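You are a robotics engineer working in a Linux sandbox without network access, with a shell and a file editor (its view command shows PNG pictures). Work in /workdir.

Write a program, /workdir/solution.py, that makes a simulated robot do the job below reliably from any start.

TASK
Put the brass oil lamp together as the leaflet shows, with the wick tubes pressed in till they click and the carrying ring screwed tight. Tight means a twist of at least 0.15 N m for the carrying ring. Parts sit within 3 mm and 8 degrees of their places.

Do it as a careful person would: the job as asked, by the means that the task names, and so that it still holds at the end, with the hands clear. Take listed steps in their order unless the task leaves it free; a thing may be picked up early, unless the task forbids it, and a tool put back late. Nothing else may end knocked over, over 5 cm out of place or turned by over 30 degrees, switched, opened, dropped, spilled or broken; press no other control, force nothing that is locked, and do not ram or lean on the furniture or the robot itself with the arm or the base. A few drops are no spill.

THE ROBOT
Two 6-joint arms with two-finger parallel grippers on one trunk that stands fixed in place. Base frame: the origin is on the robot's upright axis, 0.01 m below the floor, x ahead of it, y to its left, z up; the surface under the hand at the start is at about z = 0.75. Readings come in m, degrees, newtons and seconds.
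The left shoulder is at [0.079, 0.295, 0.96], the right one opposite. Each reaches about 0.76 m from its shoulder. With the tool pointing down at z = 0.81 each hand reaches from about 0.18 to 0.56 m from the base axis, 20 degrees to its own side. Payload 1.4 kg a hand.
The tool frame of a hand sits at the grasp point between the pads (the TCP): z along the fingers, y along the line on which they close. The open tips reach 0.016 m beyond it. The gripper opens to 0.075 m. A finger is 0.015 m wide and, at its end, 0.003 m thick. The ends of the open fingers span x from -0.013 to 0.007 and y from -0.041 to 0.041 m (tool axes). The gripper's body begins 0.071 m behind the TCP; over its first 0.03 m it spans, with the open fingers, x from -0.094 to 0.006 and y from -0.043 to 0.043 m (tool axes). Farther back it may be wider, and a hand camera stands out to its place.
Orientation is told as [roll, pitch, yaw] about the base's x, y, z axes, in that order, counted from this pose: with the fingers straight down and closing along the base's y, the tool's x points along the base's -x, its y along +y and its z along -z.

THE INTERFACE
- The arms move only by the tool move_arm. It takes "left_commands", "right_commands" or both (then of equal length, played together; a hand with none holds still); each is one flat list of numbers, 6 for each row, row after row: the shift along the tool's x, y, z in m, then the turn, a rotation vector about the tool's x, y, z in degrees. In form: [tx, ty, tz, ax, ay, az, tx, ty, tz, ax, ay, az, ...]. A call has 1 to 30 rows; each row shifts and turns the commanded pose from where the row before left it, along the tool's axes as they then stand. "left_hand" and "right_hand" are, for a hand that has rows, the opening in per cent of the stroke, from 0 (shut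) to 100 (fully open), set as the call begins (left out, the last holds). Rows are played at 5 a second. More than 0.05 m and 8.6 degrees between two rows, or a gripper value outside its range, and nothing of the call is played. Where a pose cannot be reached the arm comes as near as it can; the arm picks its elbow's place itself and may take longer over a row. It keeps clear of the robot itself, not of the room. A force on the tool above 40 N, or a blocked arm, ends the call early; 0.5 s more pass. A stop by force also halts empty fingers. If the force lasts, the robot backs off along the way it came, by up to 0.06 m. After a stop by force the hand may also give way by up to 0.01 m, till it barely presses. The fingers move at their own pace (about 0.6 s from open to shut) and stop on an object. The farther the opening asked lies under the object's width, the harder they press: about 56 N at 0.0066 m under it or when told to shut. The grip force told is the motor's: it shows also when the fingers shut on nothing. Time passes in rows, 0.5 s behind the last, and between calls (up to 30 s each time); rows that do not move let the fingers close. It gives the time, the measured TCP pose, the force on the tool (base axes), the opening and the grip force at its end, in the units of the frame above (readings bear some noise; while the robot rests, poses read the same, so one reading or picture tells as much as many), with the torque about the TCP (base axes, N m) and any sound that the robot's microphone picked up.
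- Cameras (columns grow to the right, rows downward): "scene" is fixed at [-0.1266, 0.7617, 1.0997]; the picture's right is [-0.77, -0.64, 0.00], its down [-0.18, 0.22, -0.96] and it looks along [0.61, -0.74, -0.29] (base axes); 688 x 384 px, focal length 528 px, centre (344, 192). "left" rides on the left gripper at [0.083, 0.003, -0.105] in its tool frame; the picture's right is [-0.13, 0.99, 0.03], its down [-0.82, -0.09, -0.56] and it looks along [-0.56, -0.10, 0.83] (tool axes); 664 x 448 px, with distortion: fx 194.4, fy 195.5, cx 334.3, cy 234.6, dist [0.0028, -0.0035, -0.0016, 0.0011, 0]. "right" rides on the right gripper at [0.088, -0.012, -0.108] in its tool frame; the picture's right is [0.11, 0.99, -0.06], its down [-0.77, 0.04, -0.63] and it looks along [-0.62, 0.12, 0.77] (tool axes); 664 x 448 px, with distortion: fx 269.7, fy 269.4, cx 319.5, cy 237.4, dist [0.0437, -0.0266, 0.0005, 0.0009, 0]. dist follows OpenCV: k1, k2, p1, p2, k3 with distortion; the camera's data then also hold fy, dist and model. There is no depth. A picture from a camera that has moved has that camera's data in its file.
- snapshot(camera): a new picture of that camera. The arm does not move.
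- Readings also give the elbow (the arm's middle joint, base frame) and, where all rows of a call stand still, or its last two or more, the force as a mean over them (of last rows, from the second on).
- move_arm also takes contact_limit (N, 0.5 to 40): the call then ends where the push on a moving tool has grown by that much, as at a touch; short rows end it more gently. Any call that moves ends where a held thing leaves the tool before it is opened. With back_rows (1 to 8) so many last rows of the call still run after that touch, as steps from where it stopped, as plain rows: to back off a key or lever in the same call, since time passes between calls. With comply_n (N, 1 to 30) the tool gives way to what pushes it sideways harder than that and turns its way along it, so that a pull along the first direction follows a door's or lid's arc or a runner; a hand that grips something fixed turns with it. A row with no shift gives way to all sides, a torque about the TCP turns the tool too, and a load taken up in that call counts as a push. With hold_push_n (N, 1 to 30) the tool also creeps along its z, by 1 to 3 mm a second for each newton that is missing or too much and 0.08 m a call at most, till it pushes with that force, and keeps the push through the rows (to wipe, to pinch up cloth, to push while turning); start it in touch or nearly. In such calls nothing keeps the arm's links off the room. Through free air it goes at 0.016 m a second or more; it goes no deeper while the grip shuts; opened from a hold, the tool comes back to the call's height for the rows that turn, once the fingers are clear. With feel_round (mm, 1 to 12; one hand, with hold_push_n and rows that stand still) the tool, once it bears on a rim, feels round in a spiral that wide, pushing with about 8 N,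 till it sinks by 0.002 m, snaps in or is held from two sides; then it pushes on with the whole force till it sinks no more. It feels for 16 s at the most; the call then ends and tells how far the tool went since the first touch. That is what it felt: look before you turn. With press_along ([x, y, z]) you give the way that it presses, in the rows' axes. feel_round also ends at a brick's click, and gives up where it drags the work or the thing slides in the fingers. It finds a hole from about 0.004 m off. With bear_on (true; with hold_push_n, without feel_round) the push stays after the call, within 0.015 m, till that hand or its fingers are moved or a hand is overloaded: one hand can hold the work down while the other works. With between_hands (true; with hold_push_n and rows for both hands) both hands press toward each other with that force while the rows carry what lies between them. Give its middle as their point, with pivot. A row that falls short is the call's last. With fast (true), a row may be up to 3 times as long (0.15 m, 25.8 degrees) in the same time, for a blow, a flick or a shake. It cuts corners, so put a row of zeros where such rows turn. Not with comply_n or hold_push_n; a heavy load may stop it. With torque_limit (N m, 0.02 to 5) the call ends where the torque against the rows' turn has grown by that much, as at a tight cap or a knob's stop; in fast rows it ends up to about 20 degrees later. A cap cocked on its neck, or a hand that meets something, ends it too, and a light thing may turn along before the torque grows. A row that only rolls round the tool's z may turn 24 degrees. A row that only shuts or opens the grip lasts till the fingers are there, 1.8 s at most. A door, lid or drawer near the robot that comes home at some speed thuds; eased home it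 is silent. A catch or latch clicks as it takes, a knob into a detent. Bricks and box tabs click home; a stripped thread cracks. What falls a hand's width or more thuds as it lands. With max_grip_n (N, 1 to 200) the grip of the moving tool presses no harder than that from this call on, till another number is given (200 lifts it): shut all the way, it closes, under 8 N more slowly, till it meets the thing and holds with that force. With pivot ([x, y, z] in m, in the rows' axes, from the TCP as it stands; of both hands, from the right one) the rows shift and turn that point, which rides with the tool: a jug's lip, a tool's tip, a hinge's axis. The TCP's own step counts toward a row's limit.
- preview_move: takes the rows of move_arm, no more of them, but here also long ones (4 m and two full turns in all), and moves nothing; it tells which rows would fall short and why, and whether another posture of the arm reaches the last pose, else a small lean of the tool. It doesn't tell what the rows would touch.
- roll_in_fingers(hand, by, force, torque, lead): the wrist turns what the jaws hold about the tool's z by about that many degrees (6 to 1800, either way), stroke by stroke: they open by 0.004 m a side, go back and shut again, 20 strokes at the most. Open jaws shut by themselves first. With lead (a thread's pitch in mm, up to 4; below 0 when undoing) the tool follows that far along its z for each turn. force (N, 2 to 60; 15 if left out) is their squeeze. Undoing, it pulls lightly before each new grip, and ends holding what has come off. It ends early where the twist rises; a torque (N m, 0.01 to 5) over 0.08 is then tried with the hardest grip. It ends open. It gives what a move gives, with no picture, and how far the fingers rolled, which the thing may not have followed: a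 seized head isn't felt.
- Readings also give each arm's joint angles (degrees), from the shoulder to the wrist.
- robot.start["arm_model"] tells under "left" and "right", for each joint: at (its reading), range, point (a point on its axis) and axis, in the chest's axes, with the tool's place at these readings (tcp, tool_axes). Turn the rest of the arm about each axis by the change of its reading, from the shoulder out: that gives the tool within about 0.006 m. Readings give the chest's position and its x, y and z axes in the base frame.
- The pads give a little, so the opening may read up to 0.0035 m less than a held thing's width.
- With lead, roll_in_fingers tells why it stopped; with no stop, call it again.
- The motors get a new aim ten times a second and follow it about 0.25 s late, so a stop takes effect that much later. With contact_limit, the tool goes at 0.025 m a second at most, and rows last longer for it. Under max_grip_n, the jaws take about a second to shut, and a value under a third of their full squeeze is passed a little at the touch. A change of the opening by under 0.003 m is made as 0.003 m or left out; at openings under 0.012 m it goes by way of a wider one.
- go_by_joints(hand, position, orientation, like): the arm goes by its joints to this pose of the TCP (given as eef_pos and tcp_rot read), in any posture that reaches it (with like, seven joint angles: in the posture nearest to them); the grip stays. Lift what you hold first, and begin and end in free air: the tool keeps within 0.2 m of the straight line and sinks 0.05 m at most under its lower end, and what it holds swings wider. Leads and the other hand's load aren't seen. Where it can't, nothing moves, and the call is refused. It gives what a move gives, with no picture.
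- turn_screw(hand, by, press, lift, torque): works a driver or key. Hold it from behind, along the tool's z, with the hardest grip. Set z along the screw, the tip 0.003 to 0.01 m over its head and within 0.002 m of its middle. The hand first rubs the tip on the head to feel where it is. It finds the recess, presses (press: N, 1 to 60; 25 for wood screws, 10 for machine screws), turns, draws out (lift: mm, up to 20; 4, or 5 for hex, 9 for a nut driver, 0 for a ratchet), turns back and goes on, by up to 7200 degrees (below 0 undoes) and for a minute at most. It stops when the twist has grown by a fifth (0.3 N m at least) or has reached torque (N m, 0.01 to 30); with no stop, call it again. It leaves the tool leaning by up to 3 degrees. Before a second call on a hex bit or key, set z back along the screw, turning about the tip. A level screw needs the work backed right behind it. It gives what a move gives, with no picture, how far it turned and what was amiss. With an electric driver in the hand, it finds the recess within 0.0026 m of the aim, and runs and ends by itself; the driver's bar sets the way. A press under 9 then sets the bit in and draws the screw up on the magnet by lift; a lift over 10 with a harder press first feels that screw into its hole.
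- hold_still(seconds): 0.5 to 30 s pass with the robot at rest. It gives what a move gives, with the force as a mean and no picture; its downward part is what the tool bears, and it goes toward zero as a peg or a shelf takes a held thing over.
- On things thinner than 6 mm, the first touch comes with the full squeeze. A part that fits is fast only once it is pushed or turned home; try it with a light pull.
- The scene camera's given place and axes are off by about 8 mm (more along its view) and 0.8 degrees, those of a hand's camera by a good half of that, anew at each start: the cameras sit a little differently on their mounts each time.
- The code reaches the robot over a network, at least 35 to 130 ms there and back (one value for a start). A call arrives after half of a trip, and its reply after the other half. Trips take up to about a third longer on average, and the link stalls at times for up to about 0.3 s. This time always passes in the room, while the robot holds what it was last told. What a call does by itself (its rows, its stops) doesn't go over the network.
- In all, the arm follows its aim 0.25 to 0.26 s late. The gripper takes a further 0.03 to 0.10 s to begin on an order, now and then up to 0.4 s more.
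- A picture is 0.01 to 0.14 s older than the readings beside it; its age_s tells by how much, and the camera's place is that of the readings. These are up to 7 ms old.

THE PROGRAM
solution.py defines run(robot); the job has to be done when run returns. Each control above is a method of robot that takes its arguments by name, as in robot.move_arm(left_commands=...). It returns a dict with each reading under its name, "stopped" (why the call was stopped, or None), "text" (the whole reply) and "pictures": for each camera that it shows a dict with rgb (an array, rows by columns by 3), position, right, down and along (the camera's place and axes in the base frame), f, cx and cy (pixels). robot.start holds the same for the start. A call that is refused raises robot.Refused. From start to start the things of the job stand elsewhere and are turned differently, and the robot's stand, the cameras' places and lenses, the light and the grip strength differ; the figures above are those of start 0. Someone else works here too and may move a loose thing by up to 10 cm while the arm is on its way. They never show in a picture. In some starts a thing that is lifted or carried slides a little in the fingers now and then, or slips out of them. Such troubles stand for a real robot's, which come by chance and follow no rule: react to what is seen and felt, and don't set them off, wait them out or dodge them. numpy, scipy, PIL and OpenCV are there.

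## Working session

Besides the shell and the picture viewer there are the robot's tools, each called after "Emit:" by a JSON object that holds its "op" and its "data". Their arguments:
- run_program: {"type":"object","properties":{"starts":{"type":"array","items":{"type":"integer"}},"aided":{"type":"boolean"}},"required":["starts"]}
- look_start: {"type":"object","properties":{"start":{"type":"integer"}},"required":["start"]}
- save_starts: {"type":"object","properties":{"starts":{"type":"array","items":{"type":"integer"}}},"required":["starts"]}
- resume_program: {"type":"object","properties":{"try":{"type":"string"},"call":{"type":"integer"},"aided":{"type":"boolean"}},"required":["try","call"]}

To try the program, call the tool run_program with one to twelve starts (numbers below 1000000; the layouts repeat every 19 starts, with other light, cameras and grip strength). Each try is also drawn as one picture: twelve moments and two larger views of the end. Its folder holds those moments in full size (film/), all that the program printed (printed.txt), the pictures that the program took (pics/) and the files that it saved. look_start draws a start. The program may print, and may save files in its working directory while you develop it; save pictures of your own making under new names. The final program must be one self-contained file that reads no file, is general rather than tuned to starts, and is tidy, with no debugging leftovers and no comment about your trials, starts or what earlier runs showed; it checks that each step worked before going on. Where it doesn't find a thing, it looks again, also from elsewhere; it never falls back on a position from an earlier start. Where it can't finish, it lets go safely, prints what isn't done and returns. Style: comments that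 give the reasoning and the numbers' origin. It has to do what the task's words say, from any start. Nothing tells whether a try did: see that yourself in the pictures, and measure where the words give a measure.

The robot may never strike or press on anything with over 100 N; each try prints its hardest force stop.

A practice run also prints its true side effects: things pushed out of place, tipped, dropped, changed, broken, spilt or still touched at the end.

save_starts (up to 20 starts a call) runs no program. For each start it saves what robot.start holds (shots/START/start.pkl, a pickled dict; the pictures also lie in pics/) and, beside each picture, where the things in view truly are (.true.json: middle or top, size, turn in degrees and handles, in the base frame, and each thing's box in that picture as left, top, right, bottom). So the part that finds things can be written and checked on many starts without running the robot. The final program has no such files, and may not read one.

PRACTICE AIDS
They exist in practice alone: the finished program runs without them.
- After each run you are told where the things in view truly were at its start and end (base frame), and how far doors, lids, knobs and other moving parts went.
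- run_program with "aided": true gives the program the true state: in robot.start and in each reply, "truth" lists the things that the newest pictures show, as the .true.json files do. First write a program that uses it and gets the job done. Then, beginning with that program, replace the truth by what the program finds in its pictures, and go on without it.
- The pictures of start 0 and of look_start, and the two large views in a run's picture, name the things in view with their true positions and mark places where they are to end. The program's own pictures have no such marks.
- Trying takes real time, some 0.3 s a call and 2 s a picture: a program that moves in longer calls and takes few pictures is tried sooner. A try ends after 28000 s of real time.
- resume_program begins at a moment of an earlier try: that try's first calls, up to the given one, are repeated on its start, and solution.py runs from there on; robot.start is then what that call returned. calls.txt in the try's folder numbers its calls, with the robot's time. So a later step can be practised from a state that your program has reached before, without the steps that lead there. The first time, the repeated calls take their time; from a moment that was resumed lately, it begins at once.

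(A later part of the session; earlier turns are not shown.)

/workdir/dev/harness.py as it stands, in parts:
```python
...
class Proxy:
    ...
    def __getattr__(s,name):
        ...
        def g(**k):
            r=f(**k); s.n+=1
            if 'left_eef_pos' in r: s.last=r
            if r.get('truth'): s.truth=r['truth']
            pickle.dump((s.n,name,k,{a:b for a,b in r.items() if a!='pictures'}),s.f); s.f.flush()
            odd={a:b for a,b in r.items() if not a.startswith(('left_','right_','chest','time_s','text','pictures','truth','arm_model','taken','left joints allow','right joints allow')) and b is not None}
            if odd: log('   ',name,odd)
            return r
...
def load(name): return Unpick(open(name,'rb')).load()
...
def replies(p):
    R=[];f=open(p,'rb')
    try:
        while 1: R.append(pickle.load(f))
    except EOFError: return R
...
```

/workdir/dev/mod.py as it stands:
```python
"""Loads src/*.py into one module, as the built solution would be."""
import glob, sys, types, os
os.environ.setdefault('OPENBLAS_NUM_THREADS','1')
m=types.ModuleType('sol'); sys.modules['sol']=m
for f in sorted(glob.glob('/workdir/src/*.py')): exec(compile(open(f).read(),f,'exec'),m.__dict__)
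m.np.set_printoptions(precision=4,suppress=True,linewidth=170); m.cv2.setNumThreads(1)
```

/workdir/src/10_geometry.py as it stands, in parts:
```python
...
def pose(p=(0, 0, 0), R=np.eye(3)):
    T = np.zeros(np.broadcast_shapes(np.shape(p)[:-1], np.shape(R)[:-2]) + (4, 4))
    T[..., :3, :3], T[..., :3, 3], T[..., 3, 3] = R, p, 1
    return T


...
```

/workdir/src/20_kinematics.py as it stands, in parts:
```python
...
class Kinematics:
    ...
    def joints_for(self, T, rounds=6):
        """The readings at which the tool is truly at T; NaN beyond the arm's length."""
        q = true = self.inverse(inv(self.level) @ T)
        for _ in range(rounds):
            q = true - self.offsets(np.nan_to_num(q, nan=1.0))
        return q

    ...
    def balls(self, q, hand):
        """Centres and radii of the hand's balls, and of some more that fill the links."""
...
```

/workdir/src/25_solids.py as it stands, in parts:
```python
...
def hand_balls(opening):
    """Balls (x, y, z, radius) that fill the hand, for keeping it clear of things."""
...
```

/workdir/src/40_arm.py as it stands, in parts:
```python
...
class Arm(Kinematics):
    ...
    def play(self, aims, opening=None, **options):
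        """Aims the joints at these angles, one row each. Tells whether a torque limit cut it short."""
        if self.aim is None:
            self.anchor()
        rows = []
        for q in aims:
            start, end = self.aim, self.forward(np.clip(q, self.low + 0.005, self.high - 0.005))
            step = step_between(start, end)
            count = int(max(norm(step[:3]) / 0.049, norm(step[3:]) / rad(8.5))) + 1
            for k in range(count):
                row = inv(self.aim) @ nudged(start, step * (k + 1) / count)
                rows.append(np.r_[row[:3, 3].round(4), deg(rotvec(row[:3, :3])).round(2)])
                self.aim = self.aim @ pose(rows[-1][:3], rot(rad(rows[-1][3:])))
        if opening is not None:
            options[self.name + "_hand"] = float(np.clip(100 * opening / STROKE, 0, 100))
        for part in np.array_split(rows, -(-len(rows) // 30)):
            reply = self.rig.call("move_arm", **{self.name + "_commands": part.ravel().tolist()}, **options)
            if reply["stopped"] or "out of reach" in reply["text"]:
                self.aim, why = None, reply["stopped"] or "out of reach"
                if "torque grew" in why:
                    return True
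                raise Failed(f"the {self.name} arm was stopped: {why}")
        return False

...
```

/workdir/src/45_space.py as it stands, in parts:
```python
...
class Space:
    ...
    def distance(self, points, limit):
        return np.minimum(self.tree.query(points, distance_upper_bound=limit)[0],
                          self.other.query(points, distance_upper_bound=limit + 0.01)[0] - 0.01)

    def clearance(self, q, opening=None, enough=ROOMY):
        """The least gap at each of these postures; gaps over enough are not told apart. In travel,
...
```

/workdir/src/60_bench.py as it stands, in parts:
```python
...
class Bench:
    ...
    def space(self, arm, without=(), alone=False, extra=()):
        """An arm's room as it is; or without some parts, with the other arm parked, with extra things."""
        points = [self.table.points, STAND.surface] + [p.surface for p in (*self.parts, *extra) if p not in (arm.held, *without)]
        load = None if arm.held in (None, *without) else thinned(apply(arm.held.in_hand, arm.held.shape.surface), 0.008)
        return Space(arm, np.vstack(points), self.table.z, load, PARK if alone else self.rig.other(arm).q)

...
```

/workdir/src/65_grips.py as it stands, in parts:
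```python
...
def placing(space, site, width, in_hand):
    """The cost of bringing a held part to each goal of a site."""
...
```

Emit:
{"op": "run_program", "data": {"starts": [0,10,2,3,5]}}

```text
start 0: the program ran to its end; ended at 1900 s after 1196 calls; force stops 0; side effects: none; picture: runs/037_start0/film.png
truly, at the start (base frame, m): lamp foot middle [0.554, 0.048, 0.853], turned -158.0 degrees; brass baluster middle [0.279, 0.345, 0.772], turned 50.0 degrees; drip dish middle [0.586, 0.191, 0.76], turned -63.0 degrees; ribbed ball middle [0.494, -0.131, 0.761], turned 19.0 degrees; four-spout oil font middle [0.391, -0.046, 0.768], turned 2.0 degrees; font lid middle [0.416, 0.102, 0.761], turned 131.0 degrees; snuffer cap middle [0.382, 0.313, 0.779], turned 157.0 degrees; snuffer cap middle [0.458, 0.282, 0.763], turned 122.0 degrees; snuffer cap middle [0.468, 0.142, 0.763], turned -43.0 degrees; snuffer cap middle [0.264, 0.268, 0.763], turned -4.0 degrees; shade arm middle [0.587, -0.116, 0.771], turned -131.0 degrees; brass shield middle [0.442, -0.346, 0.793], turned -165.0 degrees; brass shield middle [0.5, -0.336, 0.793], turned -171.0 degrees; wick tube middle [0.459, 0.32, 0.758], turned 0.0 degrees; wick tube middle [0.537, 0.332, 0.758], turned 144.0 degrees; wick tube middle [0.446, 0.465, 0.758], turned 26.0 degrees
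truly, at the end (base frame, m): lamp foot middle [0.373, -0.138, 0.853], turned 168.0 degrees; brass baluster middle [0.373, -0.138, 0.8], turned -54.0 degrees; drip dish middle [0.373, -0.139, 0.833], turned -126.0 degrees; ribbed ball middle [0.373, -0.138, 0.854], turned 48.0 degrees; four-spout oil font middle [0.374, -0.139, 0.884], turned 28.0 degrees; font lid middle [0.373, -0.138, 0.913], turned 117.0 degrees; snuffer cap middle [0.314, -0.121, 0.92], turned 130.0 degrees; snuffer cap middle [0.392, -0.08, 0.92], turned 72.0 degrees; snuffer cap middle [0.432, -0.157, 0.92], turned -45.0 degrees; snuffer cap middle [0.355, -0.197, 0.92], turned -50.0 degrees; shade arm middle [0.373, -0.138, 0.921], turned -63.0 degrees; brass shield middle [0.33, -0.053, 0.937], turned 117.0 degrees; brass shield middle [0.416, -0.223, 0.937], turned -64.0 degrees; wick tube middle [0.432, -0.157, 0.904], turned 102.0 degrees; wick tube middle [0.315, -0.12, 0.904], turned -168.0 degrees; wick tube middle [0.355, -0.197, 0.904], turned 128.0 degrees
the lamp is put together

start 10: the program ran to its end; ended at 1061 s after 668 calls; force stops 0; side effects: none; picture: runs/037_start10/film.png
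truly, at the start (base frame, m): lamp foot middle [0.433, -0.212, 0.831], turned -57.0 degrees; brass baluster middle [0.588, -0.216, 0.753], turned 69.0 degrees; drip dish middle [0.58, -0.033, 0.74], turned -108.0 degrees; ribbed ball middle [0.43, 0.239, 0.741], turned 132.0 degrees; four-spout oil font middle [0.322, -0.351, 0.749], turned 174.0 degrees; font lid middle [0.447, -0.406, 0.741], turned -133.0 degrees; snuffer cap middle [0.583, -0.014, 0.749], turned 43.0 degrees; snuffer cap middle [0.341, 0.026, 0.744], turned 46.0 degrees; snuffer cap middle [0.314, -0.136, 0.744], turned 123.0 degrees; snuffer cap middle [0.615, -0.274, 0.744], turned -162.0 degrees; shade arm middle [0.572, -0.458, 0.751], turned -82.0 degrees; brass shield middle [0.314, -0.471, 0.772], turned 154.0 degrees; brass shield middle [0.366, -0.496, 0.772], turned 154.0 degrees; wick tube middle [0.559, 0.201, 0.739], turned 164.0 degrees; wick tube middle [0.529, 0.1, 0.739], turned 63.0 degrees; wick tube middle [0.647, -0.076, 0.739], turned 60.0 degrees
truly, at the end (base frame, m): lamp foot middle [0.399, -0.101, 0.831], turned -65.0 degrees; brass baluster middle [0.399, -0.101, 0.78], turned 53.0 degrees; drip dish middle [0.399, -0.101, 0.812], turned -157.0 degrees; ribbed ball middle [0.399, -0.101, 0.832], turned 90.0 degrees; four-spout oil font middle [0.399, -0.101, 0.861], turned -53.0 degrees; font lid middle [0.447, -0.406, 0.741], turned -133.0 degrees; snuffer cap middle [0.494, -0.347, 0.744], turned -49.0 degrees; snuffer cap middle [0.341, 0.026, 0.744], turned 46.0 degrees; snuffer cap middle [0.314, -0.136, 0.744], turned 123.0 degrees; snuffer cap middle [0.615, -0.274, 0.744], turned -162.0 degrees; shade arm middle [0.572, -0.458, 0.751], turned -82.0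 degrees; brass shield middle [0.314, -0.471, 0.772], turned 154.0 degrees; brass shield middle [0.366, -0.496, 0.772], turned 154.0 degrees; wick tube middle [0.407, -0.042, 0.881], turned 68.0 degrees; wick tube middle [0.458, -0.109, 0.881], turned 179.0 degrees; wick tube middle [0.647, -0.076, 0.739], turned 60.0 degrees
setback: the tube is no longer where it was
setback: no free way for the left arm
setback: no free way for the left arm
setback: no free way for the left arm
setback: no free way for the left arm
setback: no free way for the left arm
setback: no free way for the left arm
setback: no free way for the left arm
given up, since no free way for the left arm; not done: tube, tube, cap, cap, cap, cap, lid, arm, ring, shield, shield

start 2: the program ran to its end; ended at 1229 s after 765 calls; force stops 0; side effects: none; picture: runs/037_start2/film.png
truly, at the start (base frame, m): lamp foot middle [0.612, 0.007, 0.829], turned -92.0 degrees; brass baluster middle [0.664, 0.429, 0.753], turned -7.0 degrees; drip dish middle [0.698, 0.244, 0.74], turned -26.0 degrees; ribbed ball middle [0.394, 0.339, 0.741], turned 165.0 degrees; four-spout oil font middle [0.483, -0.184, 0.749], turned 36.0 degrees; font lid middle [0.553, 0.103, 0.741], turned 72.0 degrees; snuffer cap middle [0.473, 0.085, 0.744], turned -15.0 degrees; snuffer cap middle [0.488, 0.043, 0.744], turned -164.0 degrees; snuffer cap middle [0.544, 0.194, 0.744], turned 123.0 degrees; snuffer cap middle [0.65, 0.346, 0.744], turned -86.0 degrees; shade arm middle [0.713, 0.031, 0.751], turned -84.0 degrees; brass shield middle [0.559, -0.351, 0.772], turned 175.0 degrees; brass shield middle [0.616, -0.356, 0.772], turned -100.0 degrees; wick tube middle [0.594, 0.216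, 0.739], turned -99.0 degrees; wick tube middle [0.586, 0.272, 0.739], turned 179.0 degrees; wick tube middle [0.478, 0.16, 0.739], turned -99.0 degrees
truly, at the end (base frame, m): lamp foot middle [0.436, -0.18, 0.829], turned -88.0 degrees; brass baluster middle [0.436, -0.181, 0.779], turned -28.0 degrees; drip dish middle [0.436, -0.18, 0.81], turned -85.0 degrees; ribbed ball middle [0.416, 0.357, 0.743], turned 128.0 degrees; four-spout oil font middle [0.474, -0.473, 0.749], turned 0.0 degrees; font lid middle [0.553, 0.103, 0.741], turned 72.0 degrees; snuffer cap middle [0.473, 0.085, 0.744], turned -15.0 degrees; snuffer cap middle [0.488, 0.043, 0.744], turned -164.0 degrees; snuffer cap middle [0.544, 0.194, 0.744], turned 123.0 degrees; snuffer cap middle [0.65, 0.346, 0.744], turned -86.0 degrees; shade arm middle [0.713, 0.031, 0.751], turned -84.0 degrees; brass shield middle [0.559, -0.351, 0.772], turned 175.0 degrees; brass shield middle [0.616, -0.356, 0.772], turned -100.0 degrees; wick tube middle [0.594, 0.216, 0.739], turned -99.0 degrees; wick tube middle [0.586, 0.272, 0.739], turned 179.0 degrees; wick tube middle [0.478, 0.16, 0.739], turned -99.0 degrees
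setback: the font is no longer where it was
setback: the left arm was stopped: stopped in row 6 (left hand): the held thing left the tool; the commanded pose is now the measured one
setback: the left arm was stopped: stopped in row 5 (left hand): the held thing left the tool; the commanded pose is now the measured one
setback: the ball cannot be put in as it is held
setback: the ball is no longer where it was
setback: the ball is no longer where it was
setback: the ball is no longer where it was
setback: the ball is no longer where it was
given up, since the ball is no longer where it was; not done: ball, font, tube, tube, tube, tube, cap, cap, cap, cap, lid, arm, ring, shield, shield

start 3: the program ran to its end; ended at 1914 s after 1205 calls; force stops 0; side effects: none; picture: runs/037_start3/film.png
truly, at the start (base frame, m): lamp foot middle [0.538, -0.064, 0.848], turned -79.0 degrees; brass baluster middle [0.584, 0.254, 0.767], turned 115.0 degrees; drip dish middle [0.577, 0.127, 0.754], turned -122.0 degrees; ribbed ball middle [0.362, 0.043, 0.755], turned -36.0 degrees; four-spout oil font middle [0.402, -0.254, 0.763], turned -171.0 degrees; font lid middle [0.666, -0.174, 0.755], turned 152.0 degrees; snuffer cap middle [0.586, 0.145, 0.756], turned 46.0 degrees; snuffer cap middle [0.596, 0.119, 0.763], turned -66.0 degrees; snuffer cap middle [0.423, 0.09, 0.758], turned -10.0 degrees; snuffer cap middle [0.492, 0.151, 0.758], turned 145.0 degrees; shade arm middle [0.733, -0.365, 0.766], turned 50.0 degrees; brass shield middle [0.384, -0.398, 0.788], turned 10.0 degrees; brass shield middle [0.442, -0.381, 0.788], turned -163.0 degrees; wick tube middle [0.529, 0.245, 0.753], turned -159.0 degrees; wick tube middle [0.429,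 0.005, 0.753], turned 30.0 degrees; wick tube middle [0.424, -0.123, 0.753], turned -72.0 degrees
truly, at the end (base frame, m): lamp foot middle [0.38, -0.112, 0.848], turned -85.0 degrees; brass baluster middle [0.38, -0.111, 0.795], turned 107.0 degrees; drip dish middle [0.38, -0.111, 0.828], turned -160.0 degrees; ribbed ball middle [0.38, -0.112, 0.849], turned -6.0 degrees; four-spout oil font middle [0.38, -0.111, 0.879], turned -155.0 degrees; font lid middle [0.38, -0.112, 0.909], turned -174.0 degrees; snuffer cap middle [0.321, -0.09, 0.916], turned -42.0 degrees; snuffer cap middle [0.401, -0.052, 0.916], turned -88.0 degrees; snuffer cap middle [0.438, -0.132, 0.916], turned -47.0 degrees; snuffer cap middle [0.36, -0.17, 0.916], turned 108.0 degrees; shade arm middle [0.38, -0.112, 0.917], turned 114.0 degrees; brass shield middle [0.419, -0.2, 0.933], turned 113.0 degrees; brass shield middle [0.341, -0.024, 0.933], turned -66.0 degrees; wick tube middle [0.322, -0.09, 0.9], turned -170.0 degrees; wick tube middle [0.401, -0.053, 0.9], turned 91.0 degrees; wick tube middle [0.438, -0.132, 0.9], turned 68.0 degrees
the lamp is put together

start 5: the program ran to its end; ended at 2012 s after 1241 calls; force stops 0; side effects: none; picture: runs/037_start5/film.png
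truly, at the start (base frame, m): lamp foot middle [0.406, -0.049, 0.842], turned -167.0 degrees; brass baluster middle [0.299, -0.223, 0.766], turned -139.0 degrees; drip dish middle [0.58, 0.012, 0.754], turned -154.0 degrees; ribbed ball middle [0.655, 0.163, 0.755], turned -43.0 degrees; four-spout oil font middle [0.395, -0.191, 0.762], turned -80.0 degrees; font lid middle [0.648, -0.135, 0.755], turned -18.0 degrees; snuffer cap middle [0.348, 0.186, 0.758], turned 173.0 degrees; snuffer cap middle [0.538, 0.417, 0.758], turned -170.0 degrees; snuffer cap middle [0.425, 0.425, 0.758], turned 47.0 degrees; snuffer cap middle [0.365, 0.252, 0.758], turned 105.0 degrees; shade arm middle [0.532, -0.082, 0.765], turned 95.0 degrees; brass shield middle [0.375, -0.307, 0.785], turned -178.0 degrees; brass shield middle [0.43, -0.304, 0.785], turned -178.0 degrees; wick tube middle [0.35, 0.379, 0.753], turned -158.0 degrees; wick tube middle [0.455, 0.05, 0.753], turned 14.0 degrees; wick tube middle [0.335, 0.313, 0.753], turned -136.0 degrees
truly, at the end (base frame, m): lamp foot middle [0.375, -0.058, 0.842], turned -177.0 degrees; brass baluster middle [0.375, -0.058, 0.792], turned -111.0 degrees; drip dish middle [0.375, -0.058, 0.823], turned -160.0 degrees; ribbed ball middle [0.375, -0.058, 0.842], turned -71.0 degrees; four-spout oil font middle [0.375, -0.058, 0.87], turned -57.0 degrees; font lid middle [0.374, -0.059, 0.898], turned 6.0 degrees; snuffer cap middle [0.363, -0.116, 0.905], turned 145.0 degrees; snuffer cap middle [0.432, -0.07, 0.905], turned 118.0 degrees; snuffer cap middle [0.387, -0.002, 0.905], turned -16.0 degrees; shade arm middle [0.375, -0.058, 0.905], turned 125.0 degrees; brass shield middle [0.425, -0.132, 0.921], turned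 -55.0 degrees; brass shield middle [0.323, 0.015, 0.921], turned 125.0 degrees; wick tube middle [0.318, -0.047, 0.889], turned 28.0 degrees; wick tube middle [0.431, -0.07, 0.889], turned 100.0 degrees; wick tube middle [0.363, -0.115, 0.889], turned 129.0 degrees; wick tube middle [0.387, -0.002, 0.889], turned 171.0 degrees
setback: the baluster is no longer where it was
setback: the tube does not click
setback: the left arm was stopped: stopped in row 7 (left hand): the held thing left the tool; the commanded pose is now the measured one
the lamp is put together
```

```bash
cd /workdir; ./rs 037 170 30
```

```text
== /workdir/runs/037_start0 7 misses
211 383s   slid [ 19.  11.   3.   0. -14.  62.] [ 0.4  7.2 -5.6]
212 386s   slid [  4.  -1.   5.  -8. -17.  74.] [ 2.2  3.6 -7.5]
985 1490s    yaw arm 0.0 116.8
1194 1894s    yaw arm 0.0 116.6
1196 1900s END []
== /workdir/runs/037_start10 5 misses
238 434s   slid [ -8. -13.   2. -17.  -6. -57.] [ 2.4 -6.3 -9.9]
239 436s   slid [ -2.  -0.   2. -12.   5. -42.] [ 0.7 -5.5 -9.5]
468 773s SETBACK the tube is no longer where it was
482 793s hunt ['tube'] [0.373  0.1458]
654 1048s SETBACK no free way for the left arm
656 1050s SETBACK no free way for the left arm
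659 1053s SETBACK no free way for the left arm
662 1056s SETBACK no free way for the left arm
665 1059s SETBACK no free way for the left arm
668 1062s SETBACK no free way for the left arm
668 1062s SETBACK no free way for the left arm
668 1062s END ['tube', 'tube', 'cap', 'cap', 'cap', 'cap', 'lid', 'arm', 'ring', 'shield', 'shield']
== /workdir/runs/037_start2 6 misses
162 302s doubted font [ 0.4823 -0.1854  0.7467]
162 302s SETBACK the font is no longer where it was
166 309s hunt ['font'] [ 0.4824 -0.1853]
219 413s   slid [ 18.  15.   3.   8. -14.  75.] [-1.8  5.8 -6.1]
220 416s   slid [ -1.  -3.   2.   8. -11.  51.] [-0.9  6.  -5.9]
387 655s SETBACK the left arm was stopped: stopped in row 6 (left hand): the held thing left the tool; the commanded pose is now the measured one
406 683s hunt ['ball'] [0.393 0.338]
447 746s SETBACK the left arm was stopped: stopped in row 5 (left hand): the held thing left the tool; the commanded pose is now the measured one
466 773s hunt ['ball'] [0.4345 0.3299]
534 866s RETRY a straight move is out of the left arm's reach
552 892s RETRY the ball cannot be put in as it is held
555 896s SETBACK the ball cannot be put in as it is held
573 925s hunt ['ball'] [0.4372 0.328 ]
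608 980s SETBACK the ball is no longer where it was
624 1004s hunt ['ball'] [0.413  0.3554]
659 1060s SETBACK the ball is no longer where it was
675 1084s hunt ['ball'] [0.414  0.3558]
710 1140s SETBACK the ball is no longer where it was
726 1165s hunt ['ball'] [0.4131 0.3554]
761 1221s SETBACK the ball is no longer where it was
765 1228s END ['ball', 'font', 'tube', 'tube', 'tube', 'tube', 'cap', 'cap', 'cap', 'cap', 'lid', 'arm', 'ring', 'shield', 'shield']
== /workdir/runs/037_start3 6 misses
254 457s   slid [ 19.  11.   3. -15. -22.  85.] [ 5.2 -2.  -9.2]
255 459s   slid [  1.  -2.   2.  -4. -16.  62.] [ 1.   3.7 -6.9]
673 1054s RETRY the tube does not go in
993 1515s    yaw arm 0.0 114.2
1203 1908s    yaw arm 2.0 114.3
1205 1914s END []
== /workdir/runs/037_start5 6 misses
171 304s   slid [  8.   4.   2.  -5. -17.  33.] [  3.4  -2.  -11.1]
172 306s   slid [  3.   0.   1.  -1. -10.  37.] [ 0.   3.7 -6.9]
194 340s doubted baluster [ 0.2963 -0.2236  0.7648]
194 340s SETBACK the baluster is no longer where it was
208 361s hunt ['baluster'] [ 0.2943 -0.2221]
532 847s SETBACK the tube does not click
645 1035s     move_arm {'stopped': 'stopped in row 7 (left hand): the held thing left the tool; the commanded pose is now the measured one', 'heard': 'thud', 'stopped in 
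645 1035s RETRY the left arm was stopped: stopped in row 7 (left hand): the held thing left the tool; the commanded pose is now the measured one
649 1040s SETBACK the left arm was stopped: stopped in row 7 (left hand): the held thing left the tool; the commanded pose is now the measured one
665 1063s hunt ['tube'] [0.4095 0.2902]
1028 1588s    yaw arm 2.0 125.4
1239 2004s    yaw arm 0.0 124.6
1241 2012s END []
```

View /workdir/runs/037_start5/film.png

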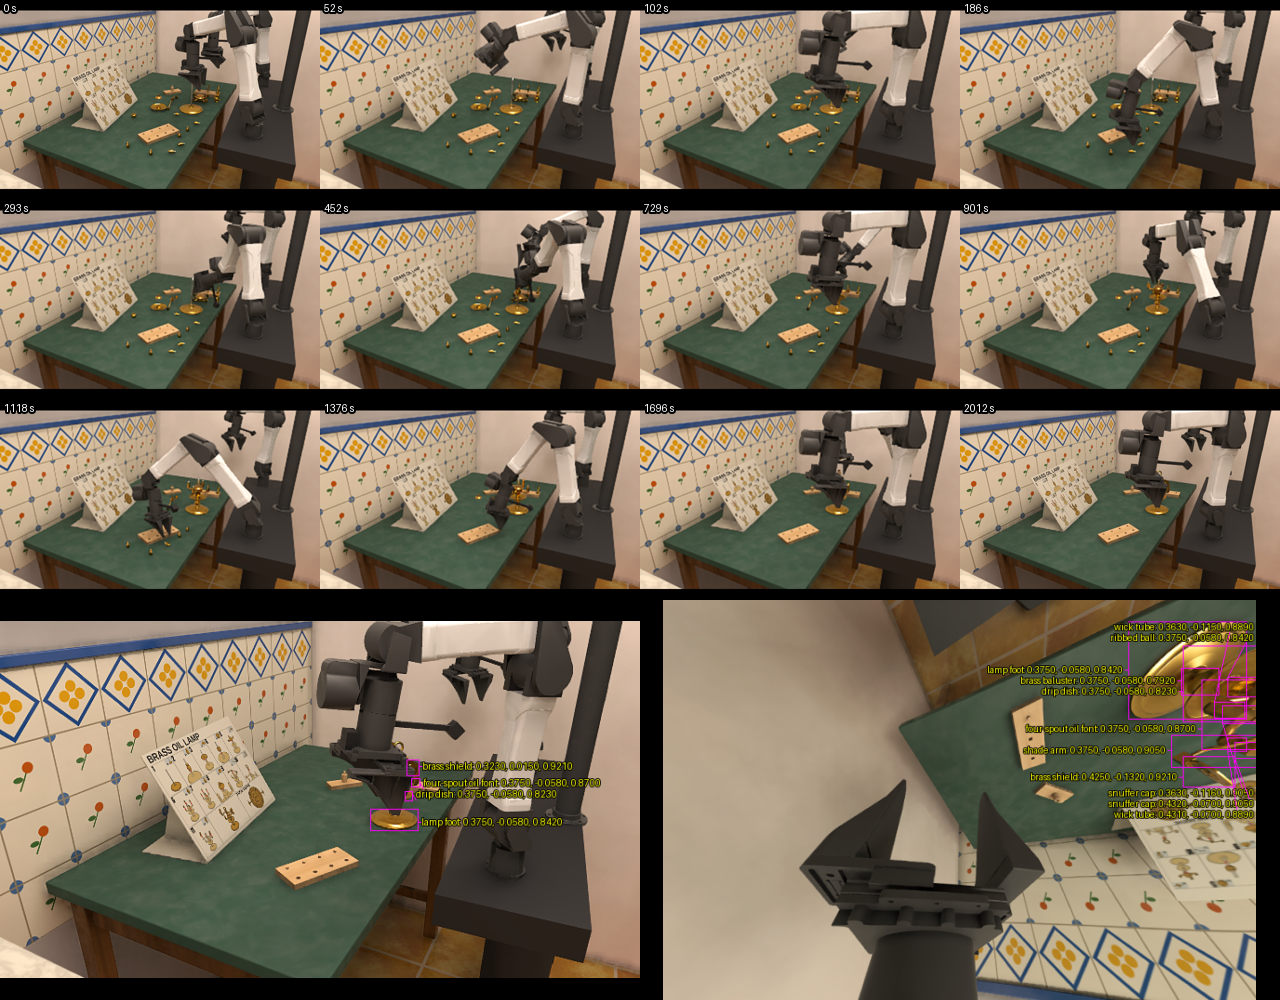

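```bash
cd /workdir/runs; for s in 0 10 2 3 5; do d=037_start$s; echo $s $(stat -c %w $d/replies.pkl | cut -c12-19) $(stat -c %y $d/ck_cal.pkl | cut -c12-19) $(stat -c %y $d/ck_stock.pkl | cut -c12-19) $(stat -c %y $d/ck_03.pkl | cut -c12-19) $(stat -c %y $d/log.txt | cut -c12-19) $(stat -c %y $d/film.png | cut -c12-19) pics $(ls $d/pics/*.png | wc -l) $(du -sh $d | cut -f1); done; cd ../dev; python - <<'E'
from harness import *
R=replies('/workdir/runs/037_start0/replies.pkl')
from collections import Counter
print(Counter(r[1] for r in R))
rows=sum(len(v)//6 for _,n,k,_ in R for a,v in k.items() if a.endswith('commands')); print(rows, rows/5)
E
ps aux --sort=-%cpu | head -5 | cut -c1-150; free -m
```

```text
0 21:22:35 21:23:57 21:25:57 21:30:24 22:00:50 00:00:00 pics 317 575M
10 21:22:07 21:23:27 21:25:59 21:30:21 21:39:01 00:00:00 pics 187 332M
2 21:22:08 21:23:27 21:25:41 21:30:48 21:38:51 00:00:00 pics 228 310M
3 21:22:18 21:23:42 21:26:07 21:30:53 22:01:56 00:00:00 pics 323 549M
5 21:22:07 21:23:33 21:25:38 21:29:21 22:04:06 00:00:00 pics 337 581M
Counter({'move_arm': 704, 'snapshot': 314, 'go_by_joints': 178})
5989 1197.8
USER       PID %CPU %MEM    VSZ   RSS TTY      STAT START   TIME COMMAND
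root         1  0.3  0.3  66700 14060 ?        S<Ll 13:45   1:37 /process_api --firecracker-init --addr 0.0.0.0:2024 --max-ws-buffer-size 32768 --bloc
root      6310  0.2  0.0      0     0 ?        I    18:36   0:37 [kdamond.0]
root      7797  0.0  0.0      0     0 ?        I    21:29   0:00 [kworker/1:1-cgroup_pidlist_destroy]
               total        used        free      shared  buff/cache   available
Mem:            3984         408        2679          13        1140        3576
Swap:              0           0           0
```

```bash
cd /workdir/runs; grep -vE "guesses|densest" 037_start10/log.txt | awk '$1>=640 && $1<=660' | cut -c1-200; echo; grep -vE "densest|seated|checkpoint" 037_start2/log.txt | awk '$1>=376 && $1<=610' | cut -c1-210
```

```text
641 1026s refit tube [-0.1 -0.1 -0.3] [0.42 0.44 0.41]
646 1033s   arrived [1.1 0.5 1. ]
648 1035s   closed 0.015 [  1.1   0.8   1.1 -16.7  -5.2  -1.7]
654 1048s SETBACK no free way for the left arm
654 1048s checkpoint setback2
656 1050s     move_arm {'left hand out of reach, approached as far as the arm can': "row 2 (row 2: the arm would meet the robot's body; short by 0.003 m and 0.0 degrees)"}
656 1050s SETBACK no free way for the left arm
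656 1050s checkpoint setback3
659 1053s     move_arm {'left hand out of reach, approached as far as the arm can': "row 1 (row 1: the arm would meet the robot's body; short by 0.018 m and 1.0 degrees)"}
659 1053s SETBACK no free way for the left arm
659 1053s checkpoint setback4

378 638s refit ball [ 0.1 -0.5  0.1] [0.5  0.54]
378 638s plan ball [0.392 0.338 0.74 ] ('left', 0.69, (0, 0, 11), 48, array([ 0.436, -0.181,  0.817]))
381 646s refit ball [-0.1  0.1 -0.1] [0.51 0.54 0.5 ]
384 651s   arrived [0.  0.3 0.7]
386 653s   closed 0.0266 [-0.2  1.7  0.5 -8.2  1.7  7.7]
387 655s     move_arm {'stopped': 'stopped in row 6 (left hand): the held thing left the tool; the commanded pose is now the measured one', 'stopped in row 6 (left hand)': 'the held thing left the tool; the com
387 655s SETBACK the left arm was stopped: stopped in row 6 (left hand): the held thing left the tool; the commanded pose is now the measured one
406 683s hunt ['ball'] [0.393 0.338]
432 722s     guesses [0.434 0.328 0.742] b 0.49 c 0.24 c 0.17 c 0.23 c 0.19 t 0.16/0.2 t 0.11/0.0 t 0.15/0.0 t 0.16/0.0 t 0.19/0.0
432 722s     guesses [0.435 0.331 0.74 ] b 0.31 c 0.21 c 0.10 c 0.16 c 0.10 t 0.09/0.0 t 0.15/0.0 t 0.10/0.0 t 0.09/0.0
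432 722s     guesses [0.428 0.328 0.754] c 0.13 c 0.18 c 0.18 c 0.19 t 0.13/0.2 t 0.14/0.0 t 0.14/0.0 t 0.12/0.1 t 0.14/0.0
432 722s     guesses [0.434 0.317 0.744] c 0.16 c 0.13 t 0.09/0.0 t 0.06/0.0
432 722s found ball [0.434 0.328 0.742] 0.49 z 2.9
438 732s refit ball [ 0.1 -0.2  0.3] [0.55 0.25]
438 732s plan ball [0.434 0.328 0.742] ('left', 0.6, (0, 0, 11), 48, array([ 0.436, -0.182,  0.818]))
441 737s refit ball [-0.   0.3 -0.3] [0.54 0.26 0.22]
444 741s   arrived [ 0.1  0.2 -0.4]
446 744s   closed 0.026 [ -0.    0.2  -0.7  -2.6 -11.6   2.7]
447 746s     move_arm {'stopped': 'stopped in row 5 (left hand): the held thing left the tool; the commanded pose is now the measured one', 'stopped in row 5 (left hand)': 'the held thing left the tool; the com
447 746s SETBACK the left arm was stopped: stopped in row 5 (left hand): the held thing left the tool; the commanded pose is now the measured one
466 773s hunt ['ball'] [0.4345 0.3299]
492 814s     guesses [0.436 0.329 0.742] b 0.44 c 0.20 c 0.18 c 0.17 c 0.20 t 0.20/0.0 t 0.19/0.0 t 0.21/0.0 t 0.18/0.0 t 0.18/0.0
492 814s     guesses [0.433 0.321 0.749] b 0.20 c 0.18 c 0.19 c 0.16 c 0.11 t 0.09/0.0 t 0.15/0.0 t 0.15/0.0 t 0.17/0.0
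492 814s     guesses [0.443 0.328 0.749] c 0.17
492 814s     guesses [0.437 0.339 0.744] c 0.12 c 0.07 t 0.12/0.0 t 0.14/0.0
492 814s found ball [0.436 0.329 0.742] 0.44 z 2.9
498 823s refit ball [-0.4 -0.1  0.7] [0.48 0.23]
498 823s plan ball [0.435 0.329 0.743] ('left', 0.57, (0, 0, 11), 48, array([ 0.436, -0.182,  0.818]))
501 828s refit ball [ 0.   0.2 -0.1] [0.48 0.25 0.25]
504 833s   arrived [-0.6  0.5  1.1]
506 835s   closed 0.0258 [-0.6  0.2  0.9 -3.8 -4.4 -1.2]
509 843s mass 0.08393923811146456
514 847s measure [   1.    -0.8   -0.3  -96.8 -100.7    1.4] lamp [-0.   0.4 -0.5 -0.9] [0.4  0.52] [0.53 0.61]
517 850s measure [  0.4   0.    0.  -20.2 -14.9   0.5] lamp [ 0.1 -0.1 -0.3 -1.2] [0.38 0.58] [0.56 0.6 ]
523 858s trimmed False [ -0.3  -1.    5.3 -10.5 -24.2   5.3]
524 859s entered [ -0.4  -1.4   1.3  -9.1 -21.4   4.1] [0.6 1.2 0.4]
526 859s measure [  1.1   0.1   0.8 -10.7  10.7   0. ] lamp [-0.4 -0.6  0.2 -0. ] [0.37 0.48] [0.51 0.59]
526 859s missed [  1.1  -0.7   1.9 -19.8 -10.7   4.3] [0.6 1.2 0.4]
529 861s measure [ -0.2   0.2  -0.6 -12.7 -15.3  -0.1] lamp [ 0.6  0.3  0.8 -1. ] [0.43 0.58] [0.57 0.6 ]
531 864s trimmed True [ -0.1  -0.1   3.1 -17.8 -12.1   1.7]
532 866s entered [  4.2  -5.   -0.4 -33.5 -26.3   2. ] [-4.   4.4 -1.5]
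534 866s measure [ -0.   -0.7   0.2   0.7 -12.9  -2.8] lamp [ 0.4  0.7 -0.9 -0.7] [0.33 0.5 ] [0.49 0.61]
534 866s missed [  3.8  -6.4   0.7 -32.9 -39.1  -1.1] [-4.   4.4 -1.5]
534 866s RETRY a straight move is out of the left arm's reach
543 880s     move_arm {'stopped': 'stopped in row 3 (left hand): the held thing left the tool; the commanded pose is now the measured one', 'stopped in row 3 (left hand)': 'the held thing left the tool; the com
552 892s RETRY the ball cannot be put in as it is held
555 896s SETBACK the ball cannot be put in as it is held
573 925s hunt ['ball'] [0.4372 0.328 ]
599 965s     guesses [0.414 0.355 0.743] b 0.42 c 0.18 c 0.24 c 0.17 c 0.17 t 0.15/0.0 t 0.26/0.0 t 0.19/0.0 t 0.11/0.0 t 0.16/0.0
599 965s     guesses [0.415 0.36  0.739] b 0.33 c 0.12 c 0.13 c 0.12 c 0.12 t 0.15/0.0 t 0.08/0.0 t 0.08/0.0 t 0.14/0.0
599 965s     guesses [0.411 0.349 0.747] b 0.20 c 0.21 c 0.20 c 0.16 c 0.18 t 0.12/0.0 t 0.20/0.0 t 0.19/0.2 t 0.21/0.0 t 0.12/0.1
599 965s     guesses [0.409 0.36  0.747] c 0.17 c 0.19 t 0.15/0.0 t 0.17/0.1
599 965s found ball [0.414 0.355 0.743] 0.42 z 3.3
605 975s refit ball [-0.9  0.1  0.3] [0.51 0.35]
605 975s plan ball [0.413 0.355 0.743] ('left', 0.61, (0, 0, 11), 48, array([ 0.436, -0.182,  0.818]))
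608 980s refit ball [-0.2 -0.1 -0.2] [0.51 0.33 0.14]
608 980s SETBACK the ball is no longer where it was
```

```bash
cd /workdir; cat > dev/t_ms.py <<'E'
import sys,glob,re
for d in sorted(glob.glob(f'/workdir/runs/{sys.argv[1]}_*')):
    out=[];kind='';first=False;cur=None
    for l in open(d+'/log.txt'):
        w=l.split()
        if w[2]=='refit': kind=w[3]
        if w[2]=='mass': first=True
        if w[2]=='measure':
            g=[[float(x) for x in s.split()] for s in re.findall(r'\[([^\]]*)\]',l)]
            sh=sum(x*x for x in g[0][:3])**.5; ro=sum(x*x for x in g[0][3:])**.5
            if first: cur=[f'{kind[:4]}@{w[0]} {sh:.1f}/{ro:.0f} L{g[2][0]:.2f},{g[2][1]:.2f} D{g[3][0]:.2f},{g[3][1]:.2f}',0]; out.append(cur); first=False
        if w[2]=='missed': cur[1]+=1
    print(d[-11:],' | '.join(a.replace('0.','.')+(' MISS%d'%b if b else '') for a,b in out))
E
python dev/t_ms.py 037
```

```text
/037_start0 balu@262 .8/12 L.68,.51 D.75,.55 | dish@307 1.7/8 L.56,.68 D.77,.61 MISS1 | ball@364 .8/21 L.57,.47 D.66,.51 | font@404 2.0/14 L.46,.52 D.64,.57 | tube@450 1.1/2 L.37,.51 D.58,.60 | tube@502 1.3/32 L.48,.42 D.64,.72 MISS1 | tube@563 1.5/20 L.51,.45 D.68,.52 MISS4 | tube@658 1.5/4 L.25,.28 D.59,.51 | cap@712 .8/10 L.71,.38 D.78,.62 | cap@749 1.0/11 L.41,.46 D.55,.53 | cap@793 .8/16 L.57,.54 D.69,.57 | cap@850 1.2/5 L.35,.56 D.59,.62 | lid@907 .9/8 L.62,.55 D.71,.57 | arm@946 .2/26 L.53,.59 D.71,.54 MISS1 | ring@1007 1.5/34 L.46,.54 D.61,.51 | shie@1127 2.4/9 L.57,.59 D.65,.65 | shie@1166 1.4/7 L.56,.31 D.55,.59
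037_start10 balu@276 .6/8 L.76,.71 D.81,.66 | dish@327 2.3/16 L.64,.47 D.73,.56 MISS1 | ball@385 .6/32 L.62,.58 D.73,.67 MISS2 | font@443 2.2/5 L.60,.68 D.73,.56 | tube@528 1.6/24 L.39,.55 D.60,.63 MISS1 | tube@591 .6/34 L.29,.53 D.71,.55 MISS1
/037_start2 balu@262 1.8/13 L.77,.65 D.80,.57 MISS3 | dish@342 1.1/19 L.69,.64 D.79,.62 MISS1 | ball@514 1.3/140 L.40,.52 D.53,.61 MISS2
/037_start3 balu@296 1.0/7 L.71,.48 D.68,.45 | dish@346 1.0/23 L.62,.45 D.74,.43 | ball@389 1.5/50 L.67,.42 D.73,.50 | font@429 1.7/9 L.50,.59 D.64,.52 | tube@467 1.0/7 L.57,.43 D.69,.57 | tube@520 1.0/7 L.57,.20 D.63,.73 | tube@571 1.7/33 L.59,.32 D.65,.60 | tube@621 1.3/10 L.19,.31 D.55,.46 MISS5 | tube@699 1.4/22 L.21,.32 D.56,.50 | cap@755 .8/36 L.53,.27 D.60,.66 | cap@794 .5/9 L.33,.34 D.51,.53 | cap@835 .2/2 L.65,.29 D.69,.58 | cap@876 .5/55 L.39,.57 D.61,.56 | lid@925 .9/10 L.53,.58 D.63,.47 | arm@962 .8/14 L.51,.48 D.60,.50 | ring@1014 1.3/10 L.34,.69 D.63,.46 | shie@1123 1.7/10 L.59,.58 D.67,.59 | shie@1163 2.7/7 L.56,.28 D.52,.56 MISS1
/037_start5 balu@255 .2/24 L.64,.54 D.73,.59 | dish@302 3.2/20 L.64,.57 D.79,.53 MISS1 | ball@350 .4/15 L.62,.50 D.70,.57 MISS1 | font@398 1.1/20 L.46,.64 D.71,.63 MISS1 | tube@446 1.4/13 L.49,.48 D.67,.61 | tube@495 .9/13 L.58,.27 D.74,.61 MISS1 | tube@599 1.4/12 L.41,.56 D.73,.58 | tube@714 .8/18 L.55,.19 D.63,.59 | cap@766 1.0/8 L.61,.24 D.65,.65 | cap@804 .9/8 L.59,.26 D.69,.56 | cap@842 .7/6 L.38,.53 D.63,.63 | cap@878 .6/12 L.49,.28 D.64,.58 | lid@928 .4/7 L.32,.48 D.69,.52 MISS1 | arm@988 2.1/9 L.51,.31 D.66,.59 MISS1 | ring@1048 .4/18 L.43,.67 D.66,.52 | shie@1175 .9/12 L.50,.59 D.61,.55 | shie@1211 1.2/8 L.48,.46 D.55,.52
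```

```bash
cd /workdir; cat > dev/t_miss.py <<'E'
import sys,glob,re
for d in sorted(glob.glob(f'/workdir/runs/{sys.argv[1]}_*')):
    print(d[-11:])
    for l in open(d+'/log.txt'):
        w=l.split(); g=re.findall(r'\[([^\]]*)\]',l); f=lambda s,n=3:' '.join(s.split()[:n])
        if w[2]=='plan' and "('" in l: kind=w[3]; arm=l.split("('")[1][0]; lean=l.split('),')[1].split(',')[0]
        if w[2]=='trimmed': t=w[3][0]+' '+f(g[0])
        if w[2]=='entered': e=f(g[0])+' F '+f(g[1])
        if w[2]=='missed': print(' ',w[0],kind,arm,lean,'trim',t,'| ent',e,'| seen',f(g[0],5))
E
python dev/t_miss.py 037; grep -vE "densest|seated|checkpoint|guesses" runs/037_start5/log.txt | awk '$1>=505 && $1<=575' | cut -c1-190
```

```text
/037_start0
  319 dish l  52 trim F 0.4 -0.7 2.5 | ent 0.3 -1.2 -2.2 F -1.5 2.8 -0.7 | seen 1.1 -0.1 -1.3 11.1 0.6
  514 tube l  74 trim F -0.2 -0.6 3.4 | ent -0.2 -1.2 -0.9 F -0.4 1.7 2.3 | seen -2. -2.4 -0.6 10.9 9.2
  573 tube l  81 trim T 0.3 -0.1 2.9 | ent -0.3 -0.1 -2.2 F -1.1 2.7 2.5 | seen -0.2 -0.5 -2. 7.5 3.8
  583 tube l  81 trim T 0.3 -0.1 3. | ent -0.2 -0.2 -2.1 F -0.8 0.6 2.3 | seen 0.9 0.6 -0.9 6. 15.8
  595 tube l  81 trim F 0.1 0.2 2.1 | ent -0. 0.1 -2.1 F -0.8 0.8 2.7 | seen 0.4 0.8 -1.2 3.4 13.7
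  601 tube l  81 trim T 0. 0.2 3.8 | ent -0.2 0.7 -3.5 F 0.2 0.7 1.3 | seen -0.4 0.6 -2.2 17.1 9.7
  957 arm r  28 trim T 0.3 -0.2 3.1 | ent 0.2 -1.1 -2. F -2.8 -1.1 3. | seen 1. -2.8 -1.2 -22. 1.5
037_start10
  339 dish l  47 trim F 0.3 0.5 3.2 | ent 0.9 0.4 0.2 F -1.6 2. 0.1 | seen 1.9 1.8 0. 10.1 -0.7
  396 ball r  48 trim T 0.1 0.4 3.4 | ent 1.5 -1.4 -1.1 F -4.1 -1.6 2.8 | seen 0.4 0.3 -1.2 -6.6 20.4
  405 ball r  48 trim T 0. 0.4 3.2 | ent 0.1 -0.3 -0.9 F -2.8 -0.1 3. | seen 0.5 -0.5 -0.7 -0.4 16.7
  537 tube l  77 trim T 0.4 -0.2 4.7 | ent -0.3 0.5 -2.1 F -0.9 0.4 2. | seen -0.5 0.5 -2.1 9.2 -7.2
  602 tube l  -43 trim T 0.5 0. 3.9 | ent -1.4 -0.1 -1.9 F -3.1 1.7 1.1 | seen -2.1 -2. -0.6 -22.3 33.2
/037_start2
  274 baluster l  60 trim F 0.3 -0.6 3. | ent 0.7 -0. -0.5 F -1.3 2.4 -0.5 | seen 2.1 1. 0. 3. -3.9
  286 baluster l  60 trim F -0.5 -0.4 3.5 | ent -1.6 -0.9 -1.5 F -0.9 0.6 -0.3 | seen -2.9 -2.6 -0.2 6. 4.1
  296 baluster l  60 trim T 0.1 -0.2 2.5 | ent -0.4 -0.7 -1.4 F -1.8 2. 0.2 | seen 0.9 0.8 -1. -0.3 1.2
  354 dish l  48 trim F 0.1 0.4 3.2 | ent -0.9 -0.2 -1.6 F -1.4 2.9 -1.3 | seen -1.2 -0.5 -0.8 -1.8 12.6
  526 ball l  48 trim F -0.3 -1. 5.3 | ent -0.4 -1.4 1.3 F 0.6 1.2 0.4 | seen 1.1 -0.7 1.9 -19.8 -10.7
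  534 ball l  48 trim T -0.1 -0.1 3.1 | ent 4.2 -5. -0.4 F -4. 4.4 -1.5 | seen 3.8 -6.4 0.7 -32.9 -39.1
/037_start3
  628 tube l  -46 trim T -0.2 -0.5 3.1 | ent 0.8 1.3 -0.7 F -1. 2.2 3.4 | seen 1.9 1.1 -1.4 25.4 -1.9
  640 tube l  -46 trim F -1. -0.5 3.7 | ent -0.8 0.7 -0.7 F -0.3 0.8 2.8 | seen -0.5 0.3 -1.1 -3.2 2.5
  650 tube l  -46 trim T 0.3 -0.4 3.2 | ent 0.6 0.6 -1.1 F -0.3 1. 1.8 | seen 2.3 0.5 -1.1 9.4 -12.7
  661 tube l  -46 trim T -0. -0.2 2.1 | ent -0.6 -0. -0.6 F -0.3 1. 2.5 | seen 0. -0.3 -1.3 8.5 3.2
  673 tube l  -46 trim F -0.1 0.1 1.5 | ent 0.6 1.6 -1.7 F -1.2 2.3 2.1 | seen 0.6 -1. -1.3 17.2 -6.9
  1175 shield r  24 trim F -0.2 -0.4 3.6 | ent 0.2 -1.1 0.2 F -2.4 -2.2 4.4 | seen 0.8 -2.2 0.8 -14.9 -7.
/037_start5
  310 dish l  52 trim T 0.1 -0.1 3.4 | ent 0.6 -1.1 -1.1 F -1.7 3.2 1.2 | seen -0.7 -2. -1.1 1.6 10.
  359 ball l  48 trim T -0.2 -0.1 4.2 | ent 0.9 0.6 -1.2 F -2.2 1.8 1.6 | seen -0.2 -0.6 -1.5 2.5 18.
  406 font r  28 trim T -0.2 0.1 3.4 | ent -0.1 0.3 -0.7 F -2.8 -2.5 1.4 | seen -2. 1.6 -0.5 4.6 21.9
  505 tube l  66 trim T 0.1 -0.3 2. | ent 1.1 -0.5 -0.9 F -1.4 1.6 2.3 | seen -2.1 -2. 0.2 9.5 28.2
  938 lid r  32 trim T -0.2 0.3 2.7 | ent -0.8 0.5 -1.3 F -2.6 -3.4 3.4 | seen -1.8 1.4 -0.6 8. 13.8
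  998 arm l  32 trim T -0.6 -0.2 3. | ent -1.2 0.1 -2. F -3.1 3. 2.1 | seen -2.5 -1.2 -1.8 -11.4 17.8
505 803s measure [-0.6 -0.5  0.3  2.7 13.6  0.9] lamp [  1.    1.1  -0.9 -26.4] [0.55 0.16] [0.66 0.56]
505 803s missed [-2.1 -2.   0.2  9.5 28.2  4. ] [-1.4  1.6  2.3]
508 805s measure [ 0.1 -0.1 -0.7 -0.4  0.7  0.1] lamp [ -0.6  -1.2   1.  -10. ] [0.61 0.24] [0.74 0.6 ]
511 809s trimmed True [-0.1 -0.4  3.  -8.7 -8.1 12. ]
512 811s entered [-0.6  0.1 -7.2  6.7  1.2 12.5] [0.  1.5 0.7]
514 811s measure [-0.   0.4  0.1 -1.3  4.2 -0.9] lamp [-0.4  0.2 -0.4  6.7] [0.5  0.08] [0.76 0.59]
515 813s lowered 0.0 [ 0.5 -0.1  1.9 -2.   0.2  4.5] [-0.1 -0.5  1.1] 0.0145
519 816s press left 0.00016352105121681288 10.0 [44. 38. 69. 61. 90. -1.]
525 828s   arrived [ 0.4 -0.1 -0.7]
527 830s   opening 0.0072
528 832s   bearing [-0.5 -0.3  0.4  8.1 -6.3 -4.2] [ 2.7 -2.9  4.7]
529 836s   pushed 12 [-1.   0.2  0.4 11.6 -5.4 -4.4] [-1.   1.   1.9] 0.0072
530 839s   pushed 20 [-1.4 -0.2  0.2 13.3 -5.3 -5.9] [-0.4  0.6  3.2] 0.0072
531 843s   pushed 28 [-1.3 -0.   0.3 15.7 -3.8 -5.6] [-1.1  1.3  1.8] 0.0072
532 847s   pushed 34 [-1.8 -0.2  0.5 15.1 -4.  -6.3] [ 0.8 -1.4  2.5] 0.0072
532 847s SETBACK the tube does not click
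548 871s    yaw font 0.0 83.4
548 871s press left 0.00016782318409371165 10.0 [44. 38. 68. 61. 90. -1.]
554 885s   arrived [-0.1  0.9 -0.4]
556 888s   opening 0.007
557 889s   bearing [0.6 2.1 0.4 2.5 1.8 8.2] [ 1.9 -2.9  3.4]
558 893s   pushed 12 [-0.4  2.6 -0.4  5.4  5.8  7.1] [-0.7  0.   1.3] 0.007
559 897s     move_arm {'heard': 'snap'}
559 897s   pushed 20 [-0.1  2.5 -1.4  4.5  6.3  8. ] [-0.1 -0.8  2.3] 0.007
561 899s plan tube [0.333 0.312 0.752] ('right', 3.82, (0, 0, 15.5), -38, array([ 0.365, -0.117,  0.872]))
561 899s plan tube [0.348 0.378 0.752] ('left', 4.13, (0, 0, 15.5), -74, array([ 0.365, -0.117,  0.872]))
567 910s refit tube [-0.3  0.1 -0.1] [0.61 0.4 ]
567 910s plan tube [0.332 0.312 0.752] ('right', 3.82, (0, 0, 15.5), -38, array([ 0.365, -0.117,  0.872]))
572 922s refit tube [ 0.1 -0.1 -0.3] [0.62 0.41 0.49]
```

```bash
cd /workdir/dev; grep -E "plan|found" ../runs/037_start10/log.txt | awk '$1>=468' | cut -c1-150; cat > t_st.py <<'E'
from rect import *
n,j=load('/workdir/runs/037_start10/ck_setback2.pkl'); sol.log=print
a=j.arms[0]; print(deg(a.q).round(),a.tool,deg(j.arms[1].q).round())
sp=j.space(a); hand=np.vstack([hand_balls(a.opening),sp.load]); c,r=a.balls(a.q,hand)
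g=sp.distance(c,.1)-r; k=np.argsort(g)[:4]; print(g[k],c[k],r[k])
site=j.site('tube'); costs=placing(j.space(a,[a.held],alone=True),site,a.opening,a.held.in_hand)
above=site.goals[np.argmin(costs)]@pose(Z*(site.rise+.02))@inv(a.held.in_hand); q=a.joints_for(above); print(costs.min(),deg(q).round(),sp.clearance(np.array([a.q,q])))
R=replies('/workdir/runs/037_start10/replies.pkl')
for n,name,k,r in R:
    if 645<=n<=660 and 'left_eef_pos' in r: print(n,name,list(k)[:1],r['left_eef_pos'],r['left_tcp_rot'],r['left_joint angles'],r['right_joint angles'])
E
python t_st.py
```

```text
508 829s found tube [0.37  0.143 0.738] 0.52 z 0.5
508 829s plan tube [0.556 0.203 0.738] ('left', 4.01, (0, 0, 15.5), -42, array([ 0.455, -0.115,  0.863]))
508 829s plan tube [0.621 0.056 0.738] None
508 829s plan tube [ 0.645 -0.074  0.737] None
508 829s plan tube [0.37  0.143 0.738] ('left', 0.68, (0, 0, 15.5), 78, array([ 0.455, -0.115,  0.863]))
514 839s plan tube [0.37  0.142 0.738] ('left', 0.67, (0, 0, 15.5), 77, array([ 0.455, -0.115,  0.863]))
568 912s plan tube [0.556 0.203 0.738] ('left', 3.81, (0, 0, 15.5), -42, array([ 0.41 , -0.041,  0.862]))
568 912s plan tube [0.621 0.056 0.738] None
568 912s plan tube [ 0.645 -0.074  0.737] None
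576 927s plan tube [0.556 0.202 0.738] ('left', 3.83, (0, 0, 15.5), -43, array([ 0.41 , -0.041,  0.862]))
630 1004s plan tube [0.621 0.056 0.738] None
630 1004s plan tube [ 0.645 -0.074  0.737] None
638 1021s plan tube [0.621 0.056 0.738] None
638 1021s plan tube [0.621 0.056 0.738] ('left', 6.23, (0, 0, 15.5), 142, array([ 0.36 , -0.246,  0.738]))
[ 71.  66.  60.  17. 129.  42.] [[-0.5828  0.2645  0.7684  0.3317]
 [ 0.1565  0.9644 -0.2132 -0.2401]
 [-0.7974 -0.0039 -0.6034  0.7712]
 [ 0.      0.      0.      1.    ]] [-38.  -5.  97.  78.  90.  -0.]
[0.0098 0.025  0.027  0.0279] [[ 0.186  -0.201   0.7743]
 [ 0.1979 -0.2042  0.7939]
 [ 0.3427 -0.2291  0.7593]
 [ 0.3454 -0.2298  0.763 ]] [0.017  0.007  0.0016 0.0016]Traceback (most recent call last):
  File "/workdir/dev/t_st.py", line 6, in <module>
    site=j.site('tube'); costs=placing(j.space(a,[a.held],alone=True),site,a.opening,a.held.in_hand)
                                                                                     ^^^^^^^^^^^^^^
AttributeError: 'NoneType' object has no attribute 'in_hand'
```

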